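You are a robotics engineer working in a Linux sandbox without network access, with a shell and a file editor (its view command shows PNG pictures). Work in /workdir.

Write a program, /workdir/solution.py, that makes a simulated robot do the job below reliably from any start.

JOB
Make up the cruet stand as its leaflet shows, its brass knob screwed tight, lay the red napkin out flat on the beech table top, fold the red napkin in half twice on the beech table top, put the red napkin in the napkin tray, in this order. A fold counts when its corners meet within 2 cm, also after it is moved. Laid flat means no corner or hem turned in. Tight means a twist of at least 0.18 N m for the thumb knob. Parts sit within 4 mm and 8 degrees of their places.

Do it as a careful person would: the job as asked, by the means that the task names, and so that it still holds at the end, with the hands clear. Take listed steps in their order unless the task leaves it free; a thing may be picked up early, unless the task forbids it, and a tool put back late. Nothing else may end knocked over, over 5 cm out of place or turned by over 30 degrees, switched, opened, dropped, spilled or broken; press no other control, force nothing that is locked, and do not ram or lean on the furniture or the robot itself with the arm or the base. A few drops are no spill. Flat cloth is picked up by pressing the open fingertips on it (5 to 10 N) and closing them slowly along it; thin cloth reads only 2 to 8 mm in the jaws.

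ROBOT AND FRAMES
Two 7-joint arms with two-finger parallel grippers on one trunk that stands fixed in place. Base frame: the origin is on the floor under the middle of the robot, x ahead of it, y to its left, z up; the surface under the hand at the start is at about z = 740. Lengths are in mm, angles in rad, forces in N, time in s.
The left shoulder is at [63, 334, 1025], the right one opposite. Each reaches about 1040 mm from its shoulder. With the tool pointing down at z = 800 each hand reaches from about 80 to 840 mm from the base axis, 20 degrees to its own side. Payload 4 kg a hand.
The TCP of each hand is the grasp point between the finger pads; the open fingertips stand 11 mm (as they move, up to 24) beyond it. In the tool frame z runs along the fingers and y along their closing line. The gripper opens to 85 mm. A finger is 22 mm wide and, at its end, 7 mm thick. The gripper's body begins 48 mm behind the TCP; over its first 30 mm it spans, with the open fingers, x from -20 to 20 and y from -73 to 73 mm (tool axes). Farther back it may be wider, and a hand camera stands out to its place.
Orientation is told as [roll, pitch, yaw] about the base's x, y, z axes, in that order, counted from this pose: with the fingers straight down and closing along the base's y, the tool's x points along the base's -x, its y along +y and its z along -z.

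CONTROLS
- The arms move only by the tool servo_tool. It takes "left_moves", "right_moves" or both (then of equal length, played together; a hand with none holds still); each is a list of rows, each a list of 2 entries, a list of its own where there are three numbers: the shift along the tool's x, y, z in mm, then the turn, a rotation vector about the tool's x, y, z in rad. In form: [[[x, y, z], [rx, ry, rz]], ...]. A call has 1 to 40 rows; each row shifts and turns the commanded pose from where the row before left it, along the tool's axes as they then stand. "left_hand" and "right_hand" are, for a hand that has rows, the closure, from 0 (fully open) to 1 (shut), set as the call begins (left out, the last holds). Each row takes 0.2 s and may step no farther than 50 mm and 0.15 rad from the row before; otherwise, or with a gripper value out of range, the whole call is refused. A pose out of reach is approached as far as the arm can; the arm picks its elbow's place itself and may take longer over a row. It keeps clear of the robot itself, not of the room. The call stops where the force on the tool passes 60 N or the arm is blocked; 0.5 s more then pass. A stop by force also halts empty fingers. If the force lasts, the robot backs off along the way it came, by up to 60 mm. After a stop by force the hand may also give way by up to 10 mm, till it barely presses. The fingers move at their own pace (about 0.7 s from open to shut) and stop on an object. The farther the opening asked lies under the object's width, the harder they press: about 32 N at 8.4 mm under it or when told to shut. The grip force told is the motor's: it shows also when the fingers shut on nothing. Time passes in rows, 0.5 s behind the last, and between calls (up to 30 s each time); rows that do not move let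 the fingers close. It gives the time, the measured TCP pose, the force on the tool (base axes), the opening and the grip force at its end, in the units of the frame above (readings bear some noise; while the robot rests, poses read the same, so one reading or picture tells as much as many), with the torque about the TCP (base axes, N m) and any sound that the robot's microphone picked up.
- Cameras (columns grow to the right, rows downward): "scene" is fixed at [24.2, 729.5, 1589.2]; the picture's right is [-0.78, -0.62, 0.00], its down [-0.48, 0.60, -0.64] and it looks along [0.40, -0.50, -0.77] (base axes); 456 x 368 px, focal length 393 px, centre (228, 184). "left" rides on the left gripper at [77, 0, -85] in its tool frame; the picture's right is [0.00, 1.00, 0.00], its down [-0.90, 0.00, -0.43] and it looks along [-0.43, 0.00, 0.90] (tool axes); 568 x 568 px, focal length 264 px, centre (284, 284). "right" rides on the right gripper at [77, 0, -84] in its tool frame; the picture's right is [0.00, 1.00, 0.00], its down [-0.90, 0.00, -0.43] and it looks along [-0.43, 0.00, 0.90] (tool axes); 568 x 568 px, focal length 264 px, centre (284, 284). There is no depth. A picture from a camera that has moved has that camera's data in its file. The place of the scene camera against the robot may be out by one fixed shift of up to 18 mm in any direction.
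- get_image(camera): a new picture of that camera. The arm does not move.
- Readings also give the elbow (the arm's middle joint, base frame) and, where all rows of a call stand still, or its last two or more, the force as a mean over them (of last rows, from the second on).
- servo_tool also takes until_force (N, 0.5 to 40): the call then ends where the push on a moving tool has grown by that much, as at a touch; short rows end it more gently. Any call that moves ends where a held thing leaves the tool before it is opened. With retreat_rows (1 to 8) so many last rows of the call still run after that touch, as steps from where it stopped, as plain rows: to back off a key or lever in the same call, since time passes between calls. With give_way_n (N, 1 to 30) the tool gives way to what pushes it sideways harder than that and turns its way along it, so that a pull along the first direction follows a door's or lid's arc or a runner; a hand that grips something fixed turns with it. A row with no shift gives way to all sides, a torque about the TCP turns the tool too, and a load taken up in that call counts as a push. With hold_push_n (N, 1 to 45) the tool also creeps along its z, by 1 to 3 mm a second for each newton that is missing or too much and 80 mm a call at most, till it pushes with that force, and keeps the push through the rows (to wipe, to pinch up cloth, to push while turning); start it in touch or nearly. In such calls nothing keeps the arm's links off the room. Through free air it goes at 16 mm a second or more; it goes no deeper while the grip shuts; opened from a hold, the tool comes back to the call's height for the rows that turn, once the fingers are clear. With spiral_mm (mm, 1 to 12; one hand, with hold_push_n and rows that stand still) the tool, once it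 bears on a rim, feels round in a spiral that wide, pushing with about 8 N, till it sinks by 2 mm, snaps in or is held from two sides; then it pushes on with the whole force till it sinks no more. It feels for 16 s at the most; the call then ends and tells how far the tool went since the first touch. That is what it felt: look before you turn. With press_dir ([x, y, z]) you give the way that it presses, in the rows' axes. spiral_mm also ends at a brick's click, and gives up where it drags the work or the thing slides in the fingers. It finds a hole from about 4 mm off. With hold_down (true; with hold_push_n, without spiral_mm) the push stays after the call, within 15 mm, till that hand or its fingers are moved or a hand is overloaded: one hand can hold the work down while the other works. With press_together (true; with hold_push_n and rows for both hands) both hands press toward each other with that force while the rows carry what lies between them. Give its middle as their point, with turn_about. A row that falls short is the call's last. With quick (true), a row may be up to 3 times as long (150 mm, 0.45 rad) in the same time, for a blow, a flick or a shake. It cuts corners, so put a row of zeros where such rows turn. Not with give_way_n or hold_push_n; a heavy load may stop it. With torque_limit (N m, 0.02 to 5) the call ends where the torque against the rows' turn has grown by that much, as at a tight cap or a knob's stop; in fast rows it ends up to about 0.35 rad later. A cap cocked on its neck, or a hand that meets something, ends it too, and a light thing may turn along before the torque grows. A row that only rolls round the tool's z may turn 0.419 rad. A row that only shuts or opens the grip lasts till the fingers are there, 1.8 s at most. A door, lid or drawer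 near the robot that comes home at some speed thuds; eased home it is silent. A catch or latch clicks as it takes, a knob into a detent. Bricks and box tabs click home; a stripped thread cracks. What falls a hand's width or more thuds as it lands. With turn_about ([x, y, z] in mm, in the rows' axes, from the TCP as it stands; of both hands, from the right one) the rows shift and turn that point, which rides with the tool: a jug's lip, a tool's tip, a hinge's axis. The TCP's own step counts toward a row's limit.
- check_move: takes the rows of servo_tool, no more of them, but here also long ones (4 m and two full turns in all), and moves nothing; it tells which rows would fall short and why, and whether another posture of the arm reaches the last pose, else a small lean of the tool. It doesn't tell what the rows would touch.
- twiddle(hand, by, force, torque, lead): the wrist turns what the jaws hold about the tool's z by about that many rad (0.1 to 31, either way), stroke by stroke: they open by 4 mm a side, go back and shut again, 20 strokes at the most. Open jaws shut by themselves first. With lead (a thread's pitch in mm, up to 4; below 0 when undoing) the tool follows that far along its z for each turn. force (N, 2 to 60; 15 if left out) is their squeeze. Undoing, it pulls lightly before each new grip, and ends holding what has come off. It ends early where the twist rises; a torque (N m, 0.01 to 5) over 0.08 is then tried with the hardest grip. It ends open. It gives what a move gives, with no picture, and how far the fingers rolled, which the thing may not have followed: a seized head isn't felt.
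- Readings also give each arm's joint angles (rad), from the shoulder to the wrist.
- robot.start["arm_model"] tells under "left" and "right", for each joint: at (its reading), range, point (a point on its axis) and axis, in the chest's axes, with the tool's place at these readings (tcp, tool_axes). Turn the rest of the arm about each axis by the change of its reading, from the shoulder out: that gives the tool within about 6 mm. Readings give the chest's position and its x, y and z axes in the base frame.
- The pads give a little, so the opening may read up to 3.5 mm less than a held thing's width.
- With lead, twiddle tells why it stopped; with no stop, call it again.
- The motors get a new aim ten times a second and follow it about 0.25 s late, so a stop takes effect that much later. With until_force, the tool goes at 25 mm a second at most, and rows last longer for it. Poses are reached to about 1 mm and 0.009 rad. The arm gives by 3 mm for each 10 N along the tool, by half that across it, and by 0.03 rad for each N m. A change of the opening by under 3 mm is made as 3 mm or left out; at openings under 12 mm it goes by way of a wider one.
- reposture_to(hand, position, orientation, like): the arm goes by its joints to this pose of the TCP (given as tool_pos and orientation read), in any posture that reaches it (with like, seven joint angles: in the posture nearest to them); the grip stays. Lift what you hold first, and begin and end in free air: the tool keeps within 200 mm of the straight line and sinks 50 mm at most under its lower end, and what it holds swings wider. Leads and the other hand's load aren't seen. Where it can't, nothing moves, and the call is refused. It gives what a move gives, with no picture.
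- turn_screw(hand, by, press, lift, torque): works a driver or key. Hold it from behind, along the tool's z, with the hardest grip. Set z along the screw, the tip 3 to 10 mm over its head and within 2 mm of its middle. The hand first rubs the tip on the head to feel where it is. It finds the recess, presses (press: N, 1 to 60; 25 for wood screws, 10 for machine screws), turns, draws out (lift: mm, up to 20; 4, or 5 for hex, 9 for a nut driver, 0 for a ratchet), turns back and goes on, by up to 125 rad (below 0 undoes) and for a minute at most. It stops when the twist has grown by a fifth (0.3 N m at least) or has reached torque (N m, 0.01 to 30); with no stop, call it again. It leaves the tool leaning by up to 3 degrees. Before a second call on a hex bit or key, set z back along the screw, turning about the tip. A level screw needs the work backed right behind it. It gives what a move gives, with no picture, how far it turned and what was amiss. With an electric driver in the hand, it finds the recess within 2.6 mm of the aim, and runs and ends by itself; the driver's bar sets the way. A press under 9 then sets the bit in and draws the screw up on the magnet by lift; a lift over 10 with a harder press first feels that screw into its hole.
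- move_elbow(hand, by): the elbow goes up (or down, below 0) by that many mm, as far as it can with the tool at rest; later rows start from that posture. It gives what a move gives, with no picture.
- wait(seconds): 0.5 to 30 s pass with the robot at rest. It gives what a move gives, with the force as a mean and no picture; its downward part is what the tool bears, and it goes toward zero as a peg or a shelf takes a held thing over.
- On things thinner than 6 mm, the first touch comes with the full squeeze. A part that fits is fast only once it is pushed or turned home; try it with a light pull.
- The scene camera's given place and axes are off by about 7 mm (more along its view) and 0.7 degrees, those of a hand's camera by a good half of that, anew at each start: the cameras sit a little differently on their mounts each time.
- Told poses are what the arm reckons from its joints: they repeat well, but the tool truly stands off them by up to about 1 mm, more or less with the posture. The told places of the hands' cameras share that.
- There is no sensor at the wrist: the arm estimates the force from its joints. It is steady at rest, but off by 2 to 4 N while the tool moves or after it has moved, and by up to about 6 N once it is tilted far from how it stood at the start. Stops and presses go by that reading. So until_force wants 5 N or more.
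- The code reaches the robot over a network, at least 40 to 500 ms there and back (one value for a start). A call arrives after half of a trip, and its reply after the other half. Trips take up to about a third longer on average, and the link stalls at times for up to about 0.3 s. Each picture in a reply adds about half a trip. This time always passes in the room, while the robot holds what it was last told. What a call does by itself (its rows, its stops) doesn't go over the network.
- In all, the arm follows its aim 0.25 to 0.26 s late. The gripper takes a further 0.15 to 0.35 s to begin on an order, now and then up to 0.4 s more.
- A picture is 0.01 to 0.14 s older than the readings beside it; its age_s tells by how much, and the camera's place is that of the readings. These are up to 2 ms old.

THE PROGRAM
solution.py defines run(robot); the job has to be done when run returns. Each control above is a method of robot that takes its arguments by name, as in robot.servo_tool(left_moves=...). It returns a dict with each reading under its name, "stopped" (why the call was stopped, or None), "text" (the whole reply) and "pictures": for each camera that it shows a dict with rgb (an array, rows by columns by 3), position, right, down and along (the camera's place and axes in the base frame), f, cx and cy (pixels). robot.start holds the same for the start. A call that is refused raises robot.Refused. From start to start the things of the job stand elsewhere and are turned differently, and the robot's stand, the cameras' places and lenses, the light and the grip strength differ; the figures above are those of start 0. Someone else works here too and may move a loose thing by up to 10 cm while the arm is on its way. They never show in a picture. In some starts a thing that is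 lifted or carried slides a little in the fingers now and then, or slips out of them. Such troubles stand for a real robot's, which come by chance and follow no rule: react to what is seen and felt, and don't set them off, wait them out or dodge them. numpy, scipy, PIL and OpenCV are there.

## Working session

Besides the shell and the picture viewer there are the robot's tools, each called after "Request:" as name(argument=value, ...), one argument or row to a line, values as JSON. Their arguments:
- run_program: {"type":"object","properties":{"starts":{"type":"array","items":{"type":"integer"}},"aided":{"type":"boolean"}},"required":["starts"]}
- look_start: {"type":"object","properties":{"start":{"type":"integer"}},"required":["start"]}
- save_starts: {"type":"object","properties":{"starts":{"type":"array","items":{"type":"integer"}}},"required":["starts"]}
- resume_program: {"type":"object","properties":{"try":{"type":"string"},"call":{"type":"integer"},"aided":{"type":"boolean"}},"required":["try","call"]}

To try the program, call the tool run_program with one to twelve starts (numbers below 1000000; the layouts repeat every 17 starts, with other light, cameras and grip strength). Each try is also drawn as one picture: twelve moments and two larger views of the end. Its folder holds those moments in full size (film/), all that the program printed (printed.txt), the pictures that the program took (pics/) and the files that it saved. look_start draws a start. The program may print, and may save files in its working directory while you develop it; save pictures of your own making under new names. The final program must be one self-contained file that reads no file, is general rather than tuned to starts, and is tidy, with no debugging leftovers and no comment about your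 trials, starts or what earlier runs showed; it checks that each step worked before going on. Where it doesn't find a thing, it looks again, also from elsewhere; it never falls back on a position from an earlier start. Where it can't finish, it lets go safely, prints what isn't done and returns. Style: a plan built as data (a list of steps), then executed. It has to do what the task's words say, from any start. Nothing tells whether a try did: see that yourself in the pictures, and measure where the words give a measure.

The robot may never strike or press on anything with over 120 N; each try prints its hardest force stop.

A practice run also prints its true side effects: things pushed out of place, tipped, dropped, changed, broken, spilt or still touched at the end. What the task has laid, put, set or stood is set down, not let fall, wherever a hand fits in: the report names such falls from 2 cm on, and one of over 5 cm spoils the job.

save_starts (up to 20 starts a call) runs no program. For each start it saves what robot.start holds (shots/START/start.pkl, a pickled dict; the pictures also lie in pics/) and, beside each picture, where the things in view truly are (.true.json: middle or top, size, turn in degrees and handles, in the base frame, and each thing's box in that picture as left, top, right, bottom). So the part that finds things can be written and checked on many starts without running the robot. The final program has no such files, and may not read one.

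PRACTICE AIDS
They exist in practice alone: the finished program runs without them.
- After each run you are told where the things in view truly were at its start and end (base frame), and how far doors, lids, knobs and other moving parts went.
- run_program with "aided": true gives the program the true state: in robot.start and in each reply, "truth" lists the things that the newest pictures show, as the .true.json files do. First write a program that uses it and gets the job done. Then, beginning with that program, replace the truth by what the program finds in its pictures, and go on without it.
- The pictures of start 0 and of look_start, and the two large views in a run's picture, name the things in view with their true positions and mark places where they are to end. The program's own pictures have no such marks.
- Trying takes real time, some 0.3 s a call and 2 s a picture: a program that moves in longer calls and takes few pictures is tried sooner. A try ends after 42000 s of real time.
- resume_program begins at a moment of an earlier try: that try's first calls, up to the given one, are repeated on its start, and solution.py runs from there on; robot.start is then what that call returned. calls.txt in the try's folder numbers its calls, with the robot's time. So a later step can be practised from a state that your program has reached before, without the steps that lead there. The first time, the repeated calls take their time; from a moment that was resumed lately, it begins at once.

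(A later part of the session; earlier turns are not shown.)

```bash
cd /workdir; ls; wc -l src/*.py exp/cl.py exp/f1.py exp/c4.py; cat src/a_core.py
```

```text
__pycache__
cal016.pkl
ds.py
exp
lib0.py
m.py
mk.sh
mont.py
pics
pv.py
runs
sh.sh
shots
solution.py
src
start0
truth.py
v
  258 src/a_core.py
  218 src/b_vision.py
  378 src/c_things.py
   61 src/d_place.py
  493 src/e_cruet.py
   37 src/z_dev.py
   84 exp/cl.py
   25 exp/f1.py
   41 exp/c4.py
 1595 total
"""Cruet stand and napkin: assemble the stand, then spread, fold and stow the napkin."""
import itertools

import cv2
import numpy as np
from scipy import ndimage, optimize
from scipy.spatial.transform import Rotation

HANDS = ("left", "right")
UP = np.array([0.0, 0.0, 1.0])
TOOL_DOWN = np.diag([-1.0, 1.0, -1.0])
STILL = [[0.0, 0.0, 0.0], [0.0, 0.0, 0.0]]
FULL_OPENING = 85.0


class Failed(Exception):
    """A step did not work out; the plan may try it again."""


class OutOfReach(Failed):
    """An arm fell short of a pose."""


# ---------------------------------------------------------------- geometry

def unit(v):
    v = np.asarray(v, float)
    return v / max(np.linalg.norm(v), 1e-9)


def turn(rotvec):
    return Rotation.from_rotvec(rotvec).as_matrix()


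def rotvec_of(matrix):
    return Rotation.from_matrix(matrix).as_rotvec()


def wrap(angle):
    return (angle + np.pi) % (2 * np.pi) - np.pi


def heading(angle):
    return np.array([np.cos(angle), np.sin(angle), 0.0])


def bearing(v):
    return float(np.arctan2(v[1], v[0]))


def at(xy, z):
    return np.array([xy[0], xy[1], z], float)


def apart(a, b):
    return float(np.hypot(a[0] - b[0], a[1] - b[1]))


def down(yaw=0.0, lean=0.0, toward=None):
    """Tool axes: fingers down, camera trailing behind heading `yaw`, tips leaning `toward` a heading."""
    toward = yaw if toward is None else toward
    return turn(np.cross(heading(toward), UP) * lean) @ turn(UP * yaw) @ TOOL_DOWN


def tip_reach(opening):
    """How far the fingertips stand beyond the TCP at this opening."""
    return float(np.interp(opening, [0, 20, 36, 50, 65, 85], [24.0, 23.8, 22.5, 20.5, 17.5, 11.0]))


# ---------------------------------------------------------------- arm model

class Arm:
    """Kinematics of one arm, to foresee what it reaches and how its wrist winds up."""

    def __init__(self, model, chest):
        self.zero = np.array(model["at"])
        self.limit = np.array(model["range"])
        self.points = np.array(model["point"]) + chest
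        self.axes = np.array([unit(a) for a in model["axis"]])
        self.tcp = np.array(model["tcp"]) + chest
        self.tool = Rotation.from_matrix(np.array(model["tool_axes"]).T).as_matrix()
        self.shoulder = self.points[1]

    def forward(self, q):
        spins = turn(self.axes * (q - self.zero)[:, None])
        rot, shift, points, axes = np.eye(3), np.zeros(3), [], []
        for spin, point, axis in zip(spins, self.points, self.axes):
            points.append(rot @ point + shift)
            axes.append(rot @ axis)
            shift = shift + rot @ (point - spin @ point)
            rot = rot @ spin
        return rot @ self.tcp + shift, rot @ self.tool, np.array(points), np.array(axes)

    def follow(self, q, poses):
        """Joint angles after tracking these poses with an endless last joint, and the worst miss in mm."""
        q, worst = np.array(q, float), 0.0
        low, high = self.limit[:6, 0] + 0.05, self.limit[:6, 1] - 0.05
        low[3] = 0.25
        for position, axes in poses:
            for _ in range(8):
                p, r, points, joints = self.forward(q)
                error = np.r_[(position - p) / 300, rotvec_of(axes @ r.T)]
                if np.linalg.norm(error) < 0.004:
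                    break
                jac = np.vstack([np.cross(joints, p - points).T / 300, joints.T])
                ease = np.r_[np.clip(np.minimum(q[:6] - low, high - q[:6]) / 0.3, 0.15, 1), 1]
                step = ease * (jac.T @ np.linalg.solve(jac * ease @ jac.T + 2e-3 * np.eye(6), error))
                q += step / max(1.0, np.abs(step).max() / 0.4)
                q[:6] = np.clip(q[:6], low, high)
            worst = max(worst, 300 * np.linalg.norm(error))
        return q, worst

    def stretch(self, position, axes):
        """Share of the arm's length that it takes to put the wrist behind this pose."""
        hand = np.linalg.norm(self.tcp - self.points[5])
        length = np.linalg.norm(self.points[3] - self.points[1]) + np.linalg.norm(self.points[5] - self.points[3])
        return np.linalg.norm(position - hand * axes[:, 2] - self.shoulder) / length


# ---------------------------------------------------------------- motion

def glide(start, end, count, spin=0):
    """Poses on the straight way from one pose to another, with `spin` more full turns of the wrist."""
    swing = rotvec_of(start[1].T @ end[1])
    return [(start[0] + (end[0] - start[0]) * t, start[1] @ turn(swing * t) @ turn(UP * 2 * np.pi * spin * t))
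            for t in np.arange(1, count + 1) / count]


def rows_along(start, path):
    """The servo rows that lead from a pose through these others."""
    return [[(r.T @ (position - p)).tolist(), rotvec_of(r.T @ axes).tolist()]
            for (p, r), (position, axes) in zip([start, *path], path)]


def rows_needed(start, end, step, spin=0, swing=0.14):
    twist = rotvec_of(start[1].T @ end[1])
    angle = np.hypot(np.linalg.norm(twist[:2]), twist[2] + 2 * np.pi * spin)
    if spin:
        angle += np.linalg.norm(twist[:2])
    return int(max(1, np.ceil(np.linalg.norm(end[0] - start[0]) / step), np.ceil(angle / swing)))


class Body:
    """The robot's two hands: readings, the poses last commanded, and moves in the base frame."""

    def __init__(self, robot):
        self.robot = robot
        self.now = dict(robot.start)
        chest = np.array(self.now["chest position"], float)
        self.arms = {h: Arm(robot.start["arm_model"][h], chest) for h in HANDS}
        self.aim = {h: self.pose(h) for h in HANDS}
        self.first_joints = {h: self.joints(h) for h in HANDS}

    def pose(self, hand):
        axes = Rotation.from_euler("xyz", self.now[hand + "_orientation"]).as_matrix() @ TOOL_DOWN
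        return np.array(self.now[hand + "_tool_pos"], float), axes

    def width(self, hand):
        return self.now[hand + "_grip_width"]

    def force(self, hand):
        return np.array(self.now[hand + "_wrist_force"], float)

    def joints(self, hand):
        return np.array(self.now[hand + "_joint angles"], float)

    def call(self, control, **arguments):
        reply = getattr(self.robot, control)(**arguments)
        self.now.update(reply)
        return reply

    def play(self, paths, opening=None, **options):
        """Lead the hands through these poses, one a row. Tells whether an awaited touch ended the move."""
        for hand, width in (opening or {}).items():
            options[hand + "_hand"] = float(np.clip(1 - width / FULL_OPENING, 0, 1))
        total = len(next(iter(paths.values())))
        for first in range(0, total, 40):
            moves = {}
            for hand, path in paths.items():
                moves[hand + "_moves"] = rows_along(self.aim[hand], path[first:first + 40])
                self.aim[hand] = path[first:first + 40][-1]
            reply = self.call("servo_tool", **moves, **options)
            stopped = reply["stopped"]
            for hand in paths:
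                (p, r), (aim_p, aim_r) = self.pose(hand), self.aim[hand]
                miss = max(np.linalg.norm(p - aim_p), 100 * np.linalg.norm(rotvec_of(r.T @ aim_r)))
                if stopped or miss > 2.5:
                    self.aim[hand] = (p, r)
                if miss > 10 and not stopped and any(hand in key and "out of reach" in key for key in reply):
                    raise OutOfReach(f"the {hand} hand cannot reach {np.round(aim_p)}")
            if stopped and ("spiral_mm" in options or "until_force" in options and "changed by" in stopped):
                return True
            if stopped:
                raise Failed(stopped)
        return False

    def reaches(self, hand, poses):
        """Ask the robot whether the hand gets through these poses from where it is."""
        reply = self.robot.check_move(**{hand + "_moves": rows_along(self.aim[hand], poses)})
        return "fall short" not in reply["text"]

    def untangle(self, hand):
        """Bring an arm whose wrist is at its end back into its first posture, fingers down."""
        position = self.pose(hand)[0]
        try:
            self.call("reposture_to", hand=hand, position=at(position, max(position[2] + 60, 1000)).tolist(),
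                      orientation=[0, 0, 0], like=self.first_joints[hand].tolist())
        except self.robot.Refused as refusal:
            raise Failed(f"the {hand} arm is stuck") from refusal
        self.aim[hand] = self.pose(hand)

    def foresee(self, hand, poses):
        """Joint angles and worst miss if the hand went through these poses by the short way."""
        way, last = [], self.aim[hand]
        for pose in poses:
            way += glide(last, pose, rows_needed(last, pose, 80, swing=0.35))
            last = pose
        return self.arms[hand].follow(self.joints(hand), way)

    def move(self, goals, step=45.0, swing=0.14, unwind=False, then=(), **options):
        """Move hands straight to {hand: (position, axes)}; with `unwind` the wrist may go the long way round."""
        goals = {h: (np.array(p, float), self.aim[h][1] if r is None else r) for h, (p, r) in goals.items()}
        spins = dict.fromkeys(goals, 0)
        if unwind:
            for hand, goal in goals.items():
                wrist = [self.foresee(hand, [goal, *then][:n + 1])[0][6] for n in range(len(then) + 1)]
                middle = (max(wrist) + min(wrist)) / 2
                if np.abs(wrist).max() > 2.9 and abs(middle) > np.pi:
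                    arm = self.arms[hand]
                    spins[hand] = -int(np.sign(middle) * np.sign(arm.axes[6] @ arm.tool[:, 2]))
        count = max(rows_needed(self.aim[h], g, step, spins[h], swing) for h, g in goals.items())
        return self.play({h: glide(self.aim[h], g, count, spins[h]) for h, g in goals.items()}, **options)

    def go(self, hand, position, axes=None, opening=None, **options):
        opening = None if opening is None else {hand: opening}
        return self.move({hand: (position, axes)}, opening=opening, **options)

    def shift(self, hand, by, **options):
        return self.go(hand, self.aim[hand][0] + np.array(by, float), **options)

    def jaws(self, hand, opening, rows=1, **options):
        return self.play({hand: [self.aim[hand]] * rows}, {hand: opening}, **options)

    def leaning(self, hand, position, axes, most=0.97):
        """These axes, with the fingers leaned away from the shoulder as far as it takes to reach a position."""
        arm = self.arms[hand]
        hinge = np.cross(heading(bearing(position - arm.shoulder)), UP)
        leaned = [turn(hinge * lean) @ axes for lean in np.arange(0, 0.9, 0.04)]
        return next((r for r in leaned if arm.stretch(position, r) < most), leaned[-1])

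    def settle(self, hand, position, axes, within=0.6):
        """Trim the commanded pose till the measured one is where it should be."""
        for _ in range(4):
            p, r = self.pose(hand)
            if np.linalg.norm(position - p) < within and np.linalg.norm(rotvec_of(r.T @ axes)) < 0.008:
                break
            aim_p, aim_r = self.aim[hand]
            self.go(hand, aim_p + 0.8 * (position - p), turn(0.8 * rotvec_of(axes @ r.T)) @ aim_r)
```

```bash
cd /workdir; cat exp/cl.py; cat exp/f1.py; cat src/z_dev.py; tail -30 runs/032_start0/log.txt
```

```text
# dev cloth helpers
KN={}
def nap(b):
    t=thing(b,'red napkin')
    if t: KN['red napkin']=t
    return KN.get('red napkin')
def corners(b): return np.array(nap(b)['own_corners'])
def ortho(p,c,half=260,mm=1.0,z=741):
    n=int(2*half/mm); g=(np.arange(n)-n/2+.5)*mm
    P=np.stack([c[0]-g[:,None]+0*g[None],c[1]-g[None]+0*g[:,None],np.full((n,n),z)],-1)-np.array(p['position'])
    d=P@np.array(p['along']); u=p['cx']-.5+p['f']*(P@np.array(p['right']))/d; v=p['cy']-.5+p['f']*(P@np.array(p['down']))/d
    return cv2.remap(np.ascontiguousarray(p['rgb']),u.astype(np.float32),v.astype(np.float32),cv2.INTER_CUBIC)
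_s=[0]
def save(im,name):
    _s[0]+=1; cv2.imwrite(f's{_s[0]:02d}_{name}.png',im[:,:,::-1])
def snap(b,name,cam='scene',c=(520,60)):
    p=pic(b,cam); im=p['rgb']
    if cam=='scene':
        v=at(c,830)-p['position']; u=int(p['cx']+p['f']*(v@p['right'])/(v@p['along'])); w=int(p['cy']+p['f']*(v@p['down'])/(v@p['along']))
        im=cv2.resize(cv2.copyMakeBorder(im,130,130,130,130,0)[w:w+260,u:u+260],(520,520),interpolation=cv2.INTER_CUBIC)
    save(im,name)
def park(b,h):
    s=1 if h=='left' else -1
    return at([400,s*400],1080),down(0)
def top(b,name,c,h='right'):
    o='left' if h=='right' else 'right'
    p=np.array([min(c[0]-10,600),c[1],1075.0])
    b.move({x:(at(b.aim[x][0],max(b.aim[x][0][2],930)),b.leaning(x,at(b.aim[x][0],max(b.aim[x][0][2],930)),b.aim[x][1])) for x in HANDS})
    b.move({o:park(b,o)},unwind=True); b.go(h,p,b.leaning(h,p,down(0)),opening=85,unwind=True)
    q=pic(b,h); im=ortho(q,c); C=corners(b)
    for i,k in enumerate(C):
        u=(int(260+c[1]-k[1]),int(260+c[0]-k[0])); cv2.circle(im,u,3,(0,255,255),-1); cv2.putText(im,str(i),(u[0]+4,u[1]-4),0,.5,(0,255,255),1)
    cv2.putText(im,f"{name} {nap(b)['lies_open']}",(4,510),0,.5,(0,255,0),1)
    save(im,name); print(name,'call',_n[0],'open',nap(b)['lies_open'],C.astype(int).tolist(),'sides',[int(np.linalg.norm(C[i]-C[i-1])) for i in range(4)],'diag',[int(np.linalg.norm(C[i]-C[i+2])) for i in (0,1)])
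    return C
def tips(p,R,op=0):
    return np.array(p,float)-R[:,2]*tip_reach(op)+UP*11*abs(R[2,0])
def paxes(b,h,p,closing,prefer=None):
    best=None
    for yaw in (closing+np.pi/2,closing-np.pi/2):
        for lean in sorted(np.arange(-0.7,0.71,0.05),key=abs):
            R=down(yaw,lean)
            if b.arms[h].stretch(tips(at(p,800),R),R)<0.97: break
        q=b.foresee(h,[(tips(at(p,760),R),R)])[0]
        cost=max(abs(wrap(q[6]))-2.2,0)*3+(0 if prefer is None else -np.cos(yaw-prefer))+(lean<-0.5)*3
        if best is None or cost<best[0]: best=(cost,R)
    return best[1]
def pinch(b,pts,R,op=48,F=6,z=741):
    b.move({h:(tips(at(p,860),R[h],op),b.leaning(h,tips(at(p,860),R[h],op),R[h],0.985)) for h,p in pts.items()},opening={h:op for h in pts},unwind=True)
    b.move({h:(tips(at(p,z+8),R[h],op),R[h]) for h,p in pts.items()},step=30)
    for h,p in pts.items(): b.settle(h,tips(at(p,z+8),R[h],op),R[h],1.0)
    b.play({h:[b.aim[h]]*6 for h in pts},hold_push_n=F)
    b.play({h:[b.aim[h]]*3 for h in pts},{h:0 for h in pts},hold_push_n=F)
    for h in pts: b.aim[h]=b.pose(h)
    b.play({h:[b.aim[h]] for h in pts},{h:0 for h in pts})
    print('pinched',[(h,b.width(h)) for h in pts])
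def unpinch(b,hs,op=48,F=5):
    b.play({h:[b.aim[h]]*5 for h in hs},hold_push_n=F)
    b.play({h:[b.aim[h]]*3 for h in hs},{h:op for h in hs},hold_push_n=F)
    for h in hs: b.aim[h]=b.pose(h)
def rise(b,hs,by,step=20): b.move({h:(b.aim[h][0]+UP*by,None) for h in hs},step=step)
def both(b,x,yc,z,sep,Y,lean=0,**k):
    G={}
    for h,s in zip(HANDS,(1,-1)):
        R=down(Y[h],lean,0); p=np.array([x,yc+s*sep/2,z]); R=b.leaning(h,p-24*R[:,2],R,0.98); G[h]=(p-24*R[:,2],R)
    return b.move(G,**k)
def tipsep(b): return float(np.linalg.norm((b.pose('left')[0]+24*b.pose('left')[1][:,2])-(b.pose('right')[0]+24*b.pose('right')[1][:,2])))
def yaw_of(R): return bearing(R[:,1])-np.pi/2
def stroke(b,pts,ways,R,F=5,op=0,rows=8):
    b.move({h:(tips(at(p,860),R[h],op),b.leaning(h,tips(at(p,860),R[h],op),R[h],0.985)) for h,p in pts.items()},opening={h:op for h in pts},unwind=True)
    b.move({h:(tips(at(p,749),R[h],op),R[h]) for h,p in pts.items()},step=30)
    b.play({h:[b.aim[h]]*6 for h in pts},hold_push_n=F)
    for h in pts: b.aim[h]=b.pose(h)
    b.play({h:glide(b.aim[h],(b.aim[h][0]+ways[h],b.aim[h][1]),rows) for h in pts},hold_push_n=F)
    for h in pts: b.aim[h]=b.pose(h)
def show(b,n): pic(b,'scene'); C=corners(b); print(n,C.astype(int).tolist(),'gaps',[int(np.linalg.norm(C[i]-C[j])) for i,j in ((0,1),(2,3),(0,3),(1,2),(0,2),(1,3))]); return C
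def one(b,h,p,R,**k): return b.go(h,np.array(p,float)-24*R[:,2],R,**k)
def duo(b,mid,ang,sep,R0,ang0,**k):
    """tips on a line through mid at heading ang (right -> left)"""
    G={}
    for h,s in zip(HANDS,(1,-1)):
        R=turn(UP*(ang-ang0))@R0[h]; G[h]=(tips(np.array(mid,float)+s*sep/2*heading(ang),R),R)
    return b.move(G,**k)
def tipxy(b,h): return b.pose(h)[0]+24*b.pose(h)[1][:,2]
def run(robot):
    b=Body(robot); c=(500,70); pic(b,'right'); C=corners(b)
    ml,mr=(C[0]+C[1])/2,(C[2]+C[3])/2; e=unit(at(ml-mr,0))
    pts={'left':ml-e*28,'right':mr+e*20}
    R={'left':down(-np.pi/2),'right':down(np.pi/2)}; a0=np.pi/2
    b.move({'right':park(b,'right')})
    pinch(b,pts,R); sep=tipsep(b)
    duo(b,[485,100,930],a0,sep,R,a0,step=20); show(b,'up')
    duo(b,[510,-70,915],0,sep,R,a0,step=20); show(b,'turned')
    for y,z in ((-10,850),(80,775),(130,752)): duo(b,[510,y,z],0,sep,R,a0,step=20)
    b.play({h:[b.aim[h]] for h in HANDS},{h:40 for h in HANDS})
    rise(b,HANDS,60)
    C=top(b,'fold1',c); show(b,'fold1')
    m=at(C.mean(0),0); n=unit(at(C[0]+C[1]-C[2]-C[3],0)); e=np.array([-n[1],n[0],0]); ang=bearing(e)
    pts={'left':m+e*128,'right':m+e*18}
    R={'left':down(ang+np.pi),'right':down(ang)}
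    b.move({'right':(at(pts['right']+[0,-150,0],950),R['right'])},unwind=True)
    pinch(b,pts,R,op=54,F=10); snap(b,'pinched','left'); snap(b,'pinched','right'); show(b,'pinched')
    sep=tipsep(b); m=(tipxy(b,'left')+tipxy(b,'right'))/2
    duo(b,at(m,790),ang,sep,R,ang,step=15); snap(b,'low','right')
    duo(b,at(m,930),ang,sep,R,ang,step=20); snap(b,'up'); show(b,'up')
    for x,z in ((-90,910),(-30,850),(60,775),(110,754)): duo(b,at(m+n*(x-20),z),ang,sep,R,ang,step=15)
    b.play({h:[b.aim[h]] for h in HANDS},{h:40 for h in HANDS}); snap(b,'opened','left')
    rise(b,HANDS,60)
    C=top(b,'fold2',c); show(b,'fold2')

# ---- development aids
import time as _time, json as _json, pickle as _pickle, os as _os
_call=Body.call
_n=[0]
def log(*a):
    with open('log.txt','a') as f: _print(*a,file=f)
import builtins as _b
_print=_b.print
def _logged(self,control,**a):
    t=_time.time(); r=_call(self,control,**a); _n[0]+=1
    hs=[h for h in HANDS if h+'_moves' in a or a.get('hand')==h]
    if control=='get_image':
        if SAVE_PICS:
            c=dict(r['pictures'][a['camera']]); c['png']=cv2.imencode('.png',c.pop('rgb'))[1]
            with open('data.pkl','ab') as f: _pickle.dump(dict(n=_n[0],cam=a['camera'],pic=c,truth=r.get('truth'),tag=TAG[0],now={k:v for k,v in self.now.items() if k.startswith(('left_','right_'))}),f)
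        n=[t for t in (r.get('truth') or []) if t['name']=='red napkin']
        if DEV_LOG: log(f'#{_n[0]}   pic',a['camera'],*([n[0].get('own_corners'),n[0].get('lies_open')] if n else []))
        return r
    extra={k:str(v)[:150] for k,v in r.items() if not k.startswith(('left_','right_','chest','left joints','right joints','stopped')) and k not in('text','truth','pictures','time_s')}
    if DEV_LOG and 'time_s' in r: log(f"#{_n[0]} {r['time_s']} {control[:5]}",*[f"{h[0].upper()}{len(a.get(h+'_moves',[]))} {np.round(r[h+'_tool_pos'],1).tolist()} {np.round(r[h+'_orientation'],2).tolist()} q{np.round(r[h+'_joint angles'][3:],1).tolist()} F{np.round(r[h+'_wrist_force']).astype(int).tolist()} w{r[h+'_grip_width']} g{r[h+'_grip_force']}" for h in hs],(r['stopped'] or '')[:75],f'[{_time.time()-t:.0f}s]',extra or '')
    return r
DEV_LOG=True
SAVE_PICS=True
TAG=['']
Body.call=_logged
_init=Body.__init__
def _init2(self,robot):
    if 'arm_model' not in robot.start:
        robot.start['arm_model']=_pickle.load(open('/workdir/shots/0/start.pkl','rb'))['arm_model']
    if 'left_tool_pos' not in robot.start: robot.start.update(robot.wait(seconds=0.5))
    _init(self,robot)
Body.__init__=_init2
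def thing(b,name):
    for t in b.now.get('truth') or []:
        if t['name']==name and 'centre' in t: return t
def pic(b,c): return b.call('get_image',camera=c)['pictures'][c]
#1   pic right [[643.0, 271.0, 741.0], [328.0, 265.0, 748.0], [323.0, -37.0, 741.0], [641.0, -44.0, 741.0]] 0.97
#2 380.0 servo R11 [398.8, -400.0, 1081.3] [0.0, -0.0, -0.0] q[1.6, 0.5, 1.5, 2.8] F[-1, 0, 0] w85.1 g0.0  [2s] 
#3 387.6 servo L34 [485.2, 240.4, 881.4] [0.0, 0.0, -1.57] q[1.8, -0.0, 0.9, -1.7] F[0, 1, -1] w47.9 g0.0 R34 [482.4, -20.4, 879.4] [0.0, 0.0, 1.57] q[1.5, 0.1, 1.0, -2.3] F[1, 1, 0] w48.5 g0.1  [5s] 
#4 389.1 servo L4 [485.4, 240.7, 769.8] [0.0, 0.0, -1.57] q[1.9, -0.1, 0.6, -1.7] F[0, 2, 0] w47.9 g0.0 R4 [481.9, -20.4, 769.0] [0.0, 0.0, 1.57] q[1.6, 0.1, 0.7, -2.3] F[2, 0, -1] w48.5 g0.0  [1s] 
#5 391.1 servo L6 [486.3, 240.8, 762.6] [0.0, 0.0, -1.57] q[1.9, -0.1, 0.5, -1.7] F[0, 0, 8] w48.5 g1.2 R6 [482.2, -20.4, 762.2] [0.0, 0.0, 1.57] q[1.6, 0.1, 0.7, -2.3] F[-1, -2, 7] w48.8 g1.4  [4s] 
#6 397.3 servo L3 [485.2, 241.1, 765.3] [0.01, 0.0, -1.57] q[1.9, -0.1, 0.5, -1.7] F[-1, 1, 7] w2.3 g5.6 R3 [482.8, -20.3, 765.3] [-0.0, -0.0, 1.57] q[1.6, 0.1, 0.7, -2.3] F[0, 1, 6] w2.6 g3.0  [22s] 
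#7 398.2 servo L1 [485.2, 241.1, 765.3] [0.01, 0.0, -1.57] q[1.9, -0.1, 0.5, -1.7] F[-1, 1, 6] w2.3 g5.8 R1 [482.8, -20.3, 765.3] [-0.0, -0.0, 1.57] q[1.6, 0.1, 0.7, -2.3] F[0, 1, 6] w2.6 g2.9  [4s] 
#8 401.0 servo L10 [486.8, 230.7, 951.9] [0.0, -0.0, -1.57] q[1.7, -0.0, 1.1, -1.8] F[0, 1, 0] w2.3 g6.4 R10 [484.7, -30.4, 950.8] [0.0, 0.0, 1.57] q[1.4, 0.1, 1.2, -2.2] F[0, 1, 0] w2.0 g31.8  [12s] 
#9   pic scene [[492.0, 266.0, 783.0], [488.0, 260.0, 789.0], [489.0, -52.0, 782.0], [503.0, -50.0, 786.0]] 0.11
#10 405.9 servo L17 [636.9, -66.3, 936.5] [0.0, -0.0, -3.13] q[0.1, 0.2, 1.8, -0.6] F[0, 1, 0] w2.0 g5.5 R17 [379.4, -69.6, 939.0] [-0.0, 0.0, 0.0] q[1.8, -0.7, 1.3, -3.1] F[0, 0, 0] w2.0 g32.4  [23s] {'left hand out of reach, approached as far as the arm can': 'row 17 (row 17: joint 4 at its end (1 is at the shoulder); short by 5.0 mm and 0.017 rad)'}
#11   pic scene [[674.0, -77.0, 769.0], [664.0, -70.0, 773.0], [352.0, -67.0, 773.0], [358.0, -85.0, 774.0]] 0.12
#12 408.2 servo L5 [641.4, -8.9, 875.1] [-0.0, 0.0, -3.14] q[0.7, 0.1, 1.4, -0.6] F[0, 1, 0] w2.0 g5.6 R5 [378.9, -9.8, 873.6] [-0.0, 0.0, 0.0] q[1.8, -1.0, 1.3, -3.1] F[-1, -1, 0] w2.0 g31.8  [12s] 
#13 410.4 servo L6 [641.6, 80.9, 800.2] [-0.0, 0.0, -3.14] q[1.0, 0.1, 1.1, -0.5] F[1, 0, -1] w2.0 g5.5 R6 [377.6, 68.1, 808.5] [-0.0, 0.0, 0.0] q[1.6, -1.6, 1.9, -3.1] F[-1, 0, 0] w2.0 g32.1  [12s] {'right hand out of reach, approached as far as the arm can': 'row 6 (row 6: joint 7 at its end (1 is at the shoulder); short by 16.0 mm and 0.0 rad)'}
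```

```bash
cd /workdir; cat src/b_vision.py src/d_place.py
```

```text
# ---------------------------------------------------------------- cameras

TABLE = 740.0
ENDLESS = 9.0

# Bounds on log brightness, log red/green and log green/blue, each counted from the beech top's.
TINTS = {
    "beech": ((-0.9, 0.6), (-0.07, 0.075), (-0.10, 0.11)),
    "blue": ((-1.0, 0.3), (-0.50, -0.25), (-0.65, -0.37)),
    "grey": ((-0.9, 0.1), (-0.23, -0.07), (-0.37, -0.15)),
    "white": ((-0.7, ENDLESS), (-0.22, -0.02), (-0.33, -0.09)),
    "steel": ((-0.7, ENDLESS), (-0.24, -0.04), (-0.36, -0.12)),
    "black": ((-ENDLESS, -0.5), (-0.35, 0.075), (-0.50, 0.12)),
    "yellow": ((-1.7, ENDLESS), (-0.04, 0.40), (0.25, ENDLESS)),
    "green": ((-2.0, 0.2), (-ENDLESS, -0.12), (-0.08, 0.45)),
    "brown": ((-1.4, -0.2), (0.06, 0.30), (-0.08, 0.32)),
    "hole": ((-ENDLESS, -1.15), (-ENDLESS, ENDLESS), (-ENDLESS, ENDLESS)),
}
TINT_SOFTNESS = np.array([0.2, 0.03, 0.06])

# Edges of one open fingertip in the tool frame, each with its brighter side on the right.
FINGER_EDGES = (((11, 44.1, -26), (11, 44.1, 3)), ((11, 49.4, -6), (11, 49.4, -24)),
                ((7, 42.5, 9.2), (-7, 42.5, 9.2)), ((-10.5, 42.5, 1), (-10.5, 42.5, -16)))
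MOUNT_SPREAD = np.array([4.0, 4.0, 7.0, 0.007, 0.007, 0.007])


def pick(image, pixels, outside=0.0):
    """Values of an image at (column, row) positions."""
    return ndimage.map_coordinates(image, [pixels[..., 1], pixels[..., 0]], order=1, cval=outside)


def mesh(xs, ys, z):
    return np.stack(np.broadcast_arrays(np.asarray(xs, float)[:, None], np.asarray(ys, float)[None], float(z)), -1)


def ring(count):
    angles = np.arange(count) * 2 * np.pi / count
    return np.stack([np.cos(angles), np.sin(angles), 0 * angles], 1)


def hand_boxes(opening):
    """The gripper as boxes (lowest corner, highest corner) in the tool frame."""
    gap, tip = opening / 2, tip_reach(opening)
    finger = [((-11, gap, tip - 8), (11, gap + 7.5, tip)), ((-11, gap, tip - 30), (11, gap + 12, tip - 8)),
              ((-14, gap, tip - 48), (14, gap + 22, tip - 30))]
    mirrored = [((low[0], -high[1], low[2]), (high[0], -low[1], high[2])) for low, high in finger]
    wide = 62 + 0.13 * opening
    rest = [((-20, -wide + 14, -48), (20, -gap, tip - 48)), ((-20, gap, -48), (20, wide - 14, tip - 48)),
            ((-20, -wide, -78), (20, wide, -48)), ((-44, -wide, -110), (44, wide, -78)),
            ((-48, -48, -300), (48, 48, -110)), ((40, -26, -125), (100, 26, -70))]
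    return np.array(finger + mirrored + rest, float)


def clearance(position, axes, opening, cloud):
    """The least distance between the gripper in this pose and a cloud of points."""
    boxes, local = hand_boxes(opening), (cloud - position) @ axes
    gaps = np.maximum(np.maximum(boxes[:, :1] - local, local - boxes[:, 1:]), 0)
    return float(np.linalg.norm(gaps, axis=2).min())


def droop(axes, opening):
    """How far the gripper's lowest corner hangs under the TCP."""
    return float(-(hand_boxes(opening) * axes[2]).min(1).sum(1).min())


class Eye:
    """What has been learnt about a hand camera: how it sits on its mount and how it renders beech."""

    def __init__(self):
        self.mount = np.zeros(6)
        self.beech = None


class View:
    """One picture from a hand camera."""

    def __init__(self, picture, eye, tool, opening):
        self.eye, self.tool, self.opening = eye, tool, opening
        self.focal, self.middle = picture["f"], np.array([picture["cx"], picture["cy"]]) - 0.5
        axes = np.array([picture["right"], picture["down"], picture["along"]], float).T
        self.told = np.array(picture["position"], float), Rotation.from_matrix(axes).as_matrix()
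        rgb = np.asarray(picture["rgb"], np.float32)
        self.light = np.log(rgb.mean(2) + 10)
        logs = np.log(cv2.GaussianBlur(rgb, (0, 0), 0.6) + 6)
        self.logs = np.dstack([logs.mean(2), logs[..., 0] - logs[..., 1], logs[..., 1] - logs[..., 2]])
        self.channels = np.array([self.light, 1.5 * self.logs[..., 1], self.logs[..., 2]])
        self.cache = {}

    def camera(self, mount=None):
        mount = self.eye.mount if mount is None else mount
        return self.told[0] + self.told[1] @ mount[:3], self.told[1] @ turn(mount[3:])

    def project(self, points, mount=None):
        position, axes = self.camera(mount)
        local = (points - position) @ axes
        return local[..., :2] / np.maximum(local[..., 2:], 1.0) * self.focal + self.middle

    def from_tool(self, points):
        return self.tool[0] + np.asarray(points, float) @ self.tool[1].T

    def clear(self):
        """1 where the picture is not taken up by the gripper."""
        if "clear" not in self.cache:
            mask = self.cache["clear"] = np.ones(self.light.shape, np.float32)
            for low, high in hand_boxes(self.opening)[:-2]:
                corners = np.array(list(itertools.product(*zip(low - 1.5, high + 1.5))))
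                corners[:, 0] = np.minimum(corners[:, 0], 30)
                pixels = np.clip(self.project(self.from_tool(corners)), -2000, 2000)
                cv2.fillConvexPoly(mask, cv2.convexHull(pixels.astype(np.int32)), 0)
            mask[int(0.8 * len(mask)):] = 0
        return self.cache["clear"]

    def colours(self):
        """Log brightness, red/green and green/blue, counted from the beech top's."""
        if "colours" not in self.cache:
            colours = self.cache["colours"] = self.logs - self.eye.beech
            beech = (np.abs(colours) < [0.9, 0.04, 0.06]).all(2) & (self.clear() > 0)
            if beech.sum() > 5000:
                colours[..., 0] -= np.median(colours[beech, 0])
        return self.cache["colours"]

    def tint(self, name):
        """From -1 where a pixel surely lacks this tint to 1 where it has it; 0 behind the gripper."""
        if name not in self.cache:
            low, high = np.array(TINTS[name]).T
            margin = np.minimum(self.colours() - low, high - self.colours()) / TINT_SOFTNESS
            self.cache[name] = (np.clip(margin.min(2), -1, 1) * self.clear()).astype(np.float32)
        return self.cache[name]

    def tint_at(self, name, points):
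        return pick(self.tint(name), self.project(points))

    def sees(self, points):
        return pick(self.clear(), self.project(points))

    def contour(self, points, tangents, mount=None, coloured=False):
        """An edge in the picture, for fit_edges."""
        image = self.channels if coloured else self.light
        return image, self.project(points, mount), self.project(points + 0.3 * tangents, mount)


def mean_tint(views, name, points):
    seen = sum(view.sees(points) for view in views)
    return sum(view.tint_at(name, points) for view in views) / np.maximum(seen, 1.0)


def right_of(pixels, ahead):
    along = ahead - pixels
    along /= np.maximum(np.linalg.norm(along, axis=-1, keepdims=True), 1e-9)
    return np.stack([-along[..., 1], along[..., 0]], -1)


def find_edges(image, pixels, ahead, reach):
    """The steepest edge near each point of a contour: its place, the normal, and whether it is there at all.

    In a grey image only a rise to the right counts; in a stack of channels any change does."""
    normals, steps = right_of(pixels, ahead), np.arange(-reach - 1.5, reach + 1.6, 0.125)
    lines = pixels[:, None] + normals[:, None] * steps[:, None]

    def slope(channel):
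        profile = sum(pick(channel, lines + side * normals[:, None, ::-1] * [1, -1], np.nan) for side in (-1, 0, 1))
        return np.nan_to_num(ndimage.gaussian_filter1d(profile / 3, 6, axis=1, order=1)[:, 12:-12] * 8)

    rise = slope(image) if image.ndim == 2 else np.linalg.norm([slope(channel) for channel in image], axis=0)
    return pixels + normals * steps[12:-12][rise.argmax(1), None], normals, rise.max(1) > 0.04


def fit_edges(contours, guess, spread, reaches):
    """Parameters that lay contours(parameters) on the pictures' edges, and how many of their points then fit."""
    guess = best = np.array(guess, float)
    for reach in reaches:
        edges = [find_edges(*contour, reach) for contour in contours(best)]

        def gaps(trial):
            return np.concatenate([((contour[1] - place) * normal).sum(1)[found]
                                   for contour, (place, normal, found) in zip(contours(trial), edges)])

        def misses(trial):
            scale = max(reach / 5, 0.5)
            sizes = gaps(trial) / scale
            return np.r_[(trial - guess) / spread, scale * np.sign(sizes) * np.sqrt(np.log1p(sizes ** 2))]

        best = guess + spread * optimize.least_squares(lambda x: misses(guess + spread * x), (best - guess) / spread,
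                                                       ftol=1e-5).x
    return best, int((np.abs(gaps(best)) < 0.8).sum())


def finger_contour(views):
    """The open fingertips as a function of the mount, in the median of these pictures."""
    image, view = np.median([view.light for view in views], 0), views[0]
    lines = [(np.array(a) * [1, side, 1], np.array(b) * [1, side, 1], side)
             for a, b in FINGER_EDGES for side in (1, -1)]
    points = view.from_tool(np.vstack([np.linspace(a, b, 12) for a, b, _ in lines]))
    tangents = np.repeat([unit(b - a) * side for a, b, side in lines], 12, 0) @ view.tool[1].T
    return lambda mount: (image, *view.contour(points, tangents, mount)[1:])


def calibrate(eye, views):
    """Learn a camera's mount from its own fingertips, and its colour of beech, from views of the table."""
    contour = finger_contour(views)
    image = cv2.GaussianBlur(contour(np.zeros(6))[0], (0, 0), 1.2)

    def contrast(mount):
        _, pixels, ahead = contour(mount)
        across = 2 * right_of(pixels, ahead)
        return np.clip(pick(image, pixels + across) - pick(image, pixels - across), -0.4, 0.4).sum()

    sideways, forward = np.arange(-9, 9.1, 1.5), np.arange(-18, 18.1, 3.0)
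    rough = max((np.r_[shift, 0, 0, 0] for shift in itertools.product(sideways, sideways, forward)), key=contrast)
    eye.mount, fitting = fit_edges(lambda mount: [contour(mount)], rough, MOUNT_SPREAD, (5, 3, 2))
    if fitting < 48:
        raise Failed("the camera does not show the fingertips clearly")
    samples = np.vstack([view.logs[20:300:4, 80:-80:4].reshape(-1, 3) for view in views])
    woody = samples[(samples[:, 1] > 0.04) & (samples[:, 1] < 0.3) & (samples[:, 2] > 0.06) & (samples[:, 2] < 0.5)]
    eye.beech = np.median(woody, 0)
    eye.beech = np.median(woody[(np.abs(woody - eye.beech) < [0.5, 0.05, 0.08]).all(1)], 0)


# ---------------------------------------------------------------- the workplace

CLEAR = ROD_TOP + 24
PARKED = {"left": np.array([400.0, 420.0, 1080.0]), "right": np.array([400.0, -420.0, 1080.0])}


class Workplace:
    """The robot at the table: looking, and crossing the table above all that stands on it."""

    def __init__(self, robot):
        self.body = Body(robot)
        self.eyes = {hand: Eye() for hand in HANDS}
        self.table = None

    def look(self, hand):
        picture = self.body.call("get_image", camera=hand)["pictures"][hand]
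        return View(picture, self.eyes[hand], self.body.pose(hand), self.body.width(hand))

    def travel(self, hand, position, axes, level=CLEAR + 14, opening=None, then=()):
        """Rise to a level and cross to above a position; the hand turns only well back from the leaflet."""
        body = self.body
        here, start_axes = body.aim[hand]
        start, end = at(here, max(here[2], level)), at(position, max(position[2], level))

        def kept_back(point):
            limit = self.table.leaflet_foot - 40 + 0.37 * (point[2] - 900) if self.table else np.inf
            return np.r_[min(point[0], limit), point[1:]] if point[2] < 1040 else point

        for point, wanted, crossing in ((start, start_axes, False), (kept_back(start), start_axes, False),
                                        (kept_back(end), axes, True), (end, axes, False)):
            if crossing or np.linalg.norm(point - body.aim[hand][0]) > 1:
                body.go(hand, point, body.leaning(hand, point, wanted, 0.985), unwind=crossing,
                        opening=opening if crossing else None, then=[(position, axes), *then])

    def view_from(self, hand, position, axes):
        self.travel(hand, position, axes, opening=FULL_OPENING)
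        return self.look(hand)

    def lower(self, hand, position, axes, force=10):
        """Go down to a pose, feeling for things in the way."""
        for _ in range(3):
            before = self.body.pose(hand)[0]
            if not self.body.go(hand, position, axes, step=20, until_force=force):
                return
            if np.linalg.norm(self.body.pose(hand)[0] - before) < 6:
                break
        raise Failed(f"something is in the way of the {hand} hand")

    def withdraw(self, hand):
        """Raise an empty hand clear of the table, whatever posture it was left in."""
        position = self.body.aim[hand][0]
        try:
            self.travel(hand, position, self.body.aim[hand][1], CLEAR + 60)
            self.travel(hand, position, TOOL_DOWN, CLEAR + 60, opening=FULL_OPENING)
        except OutOfReach:
            self.body.untangle(hand)

    def park(self, hand):
        self.travel(hand, PARKED[hand], TOOL_DOWN)
```

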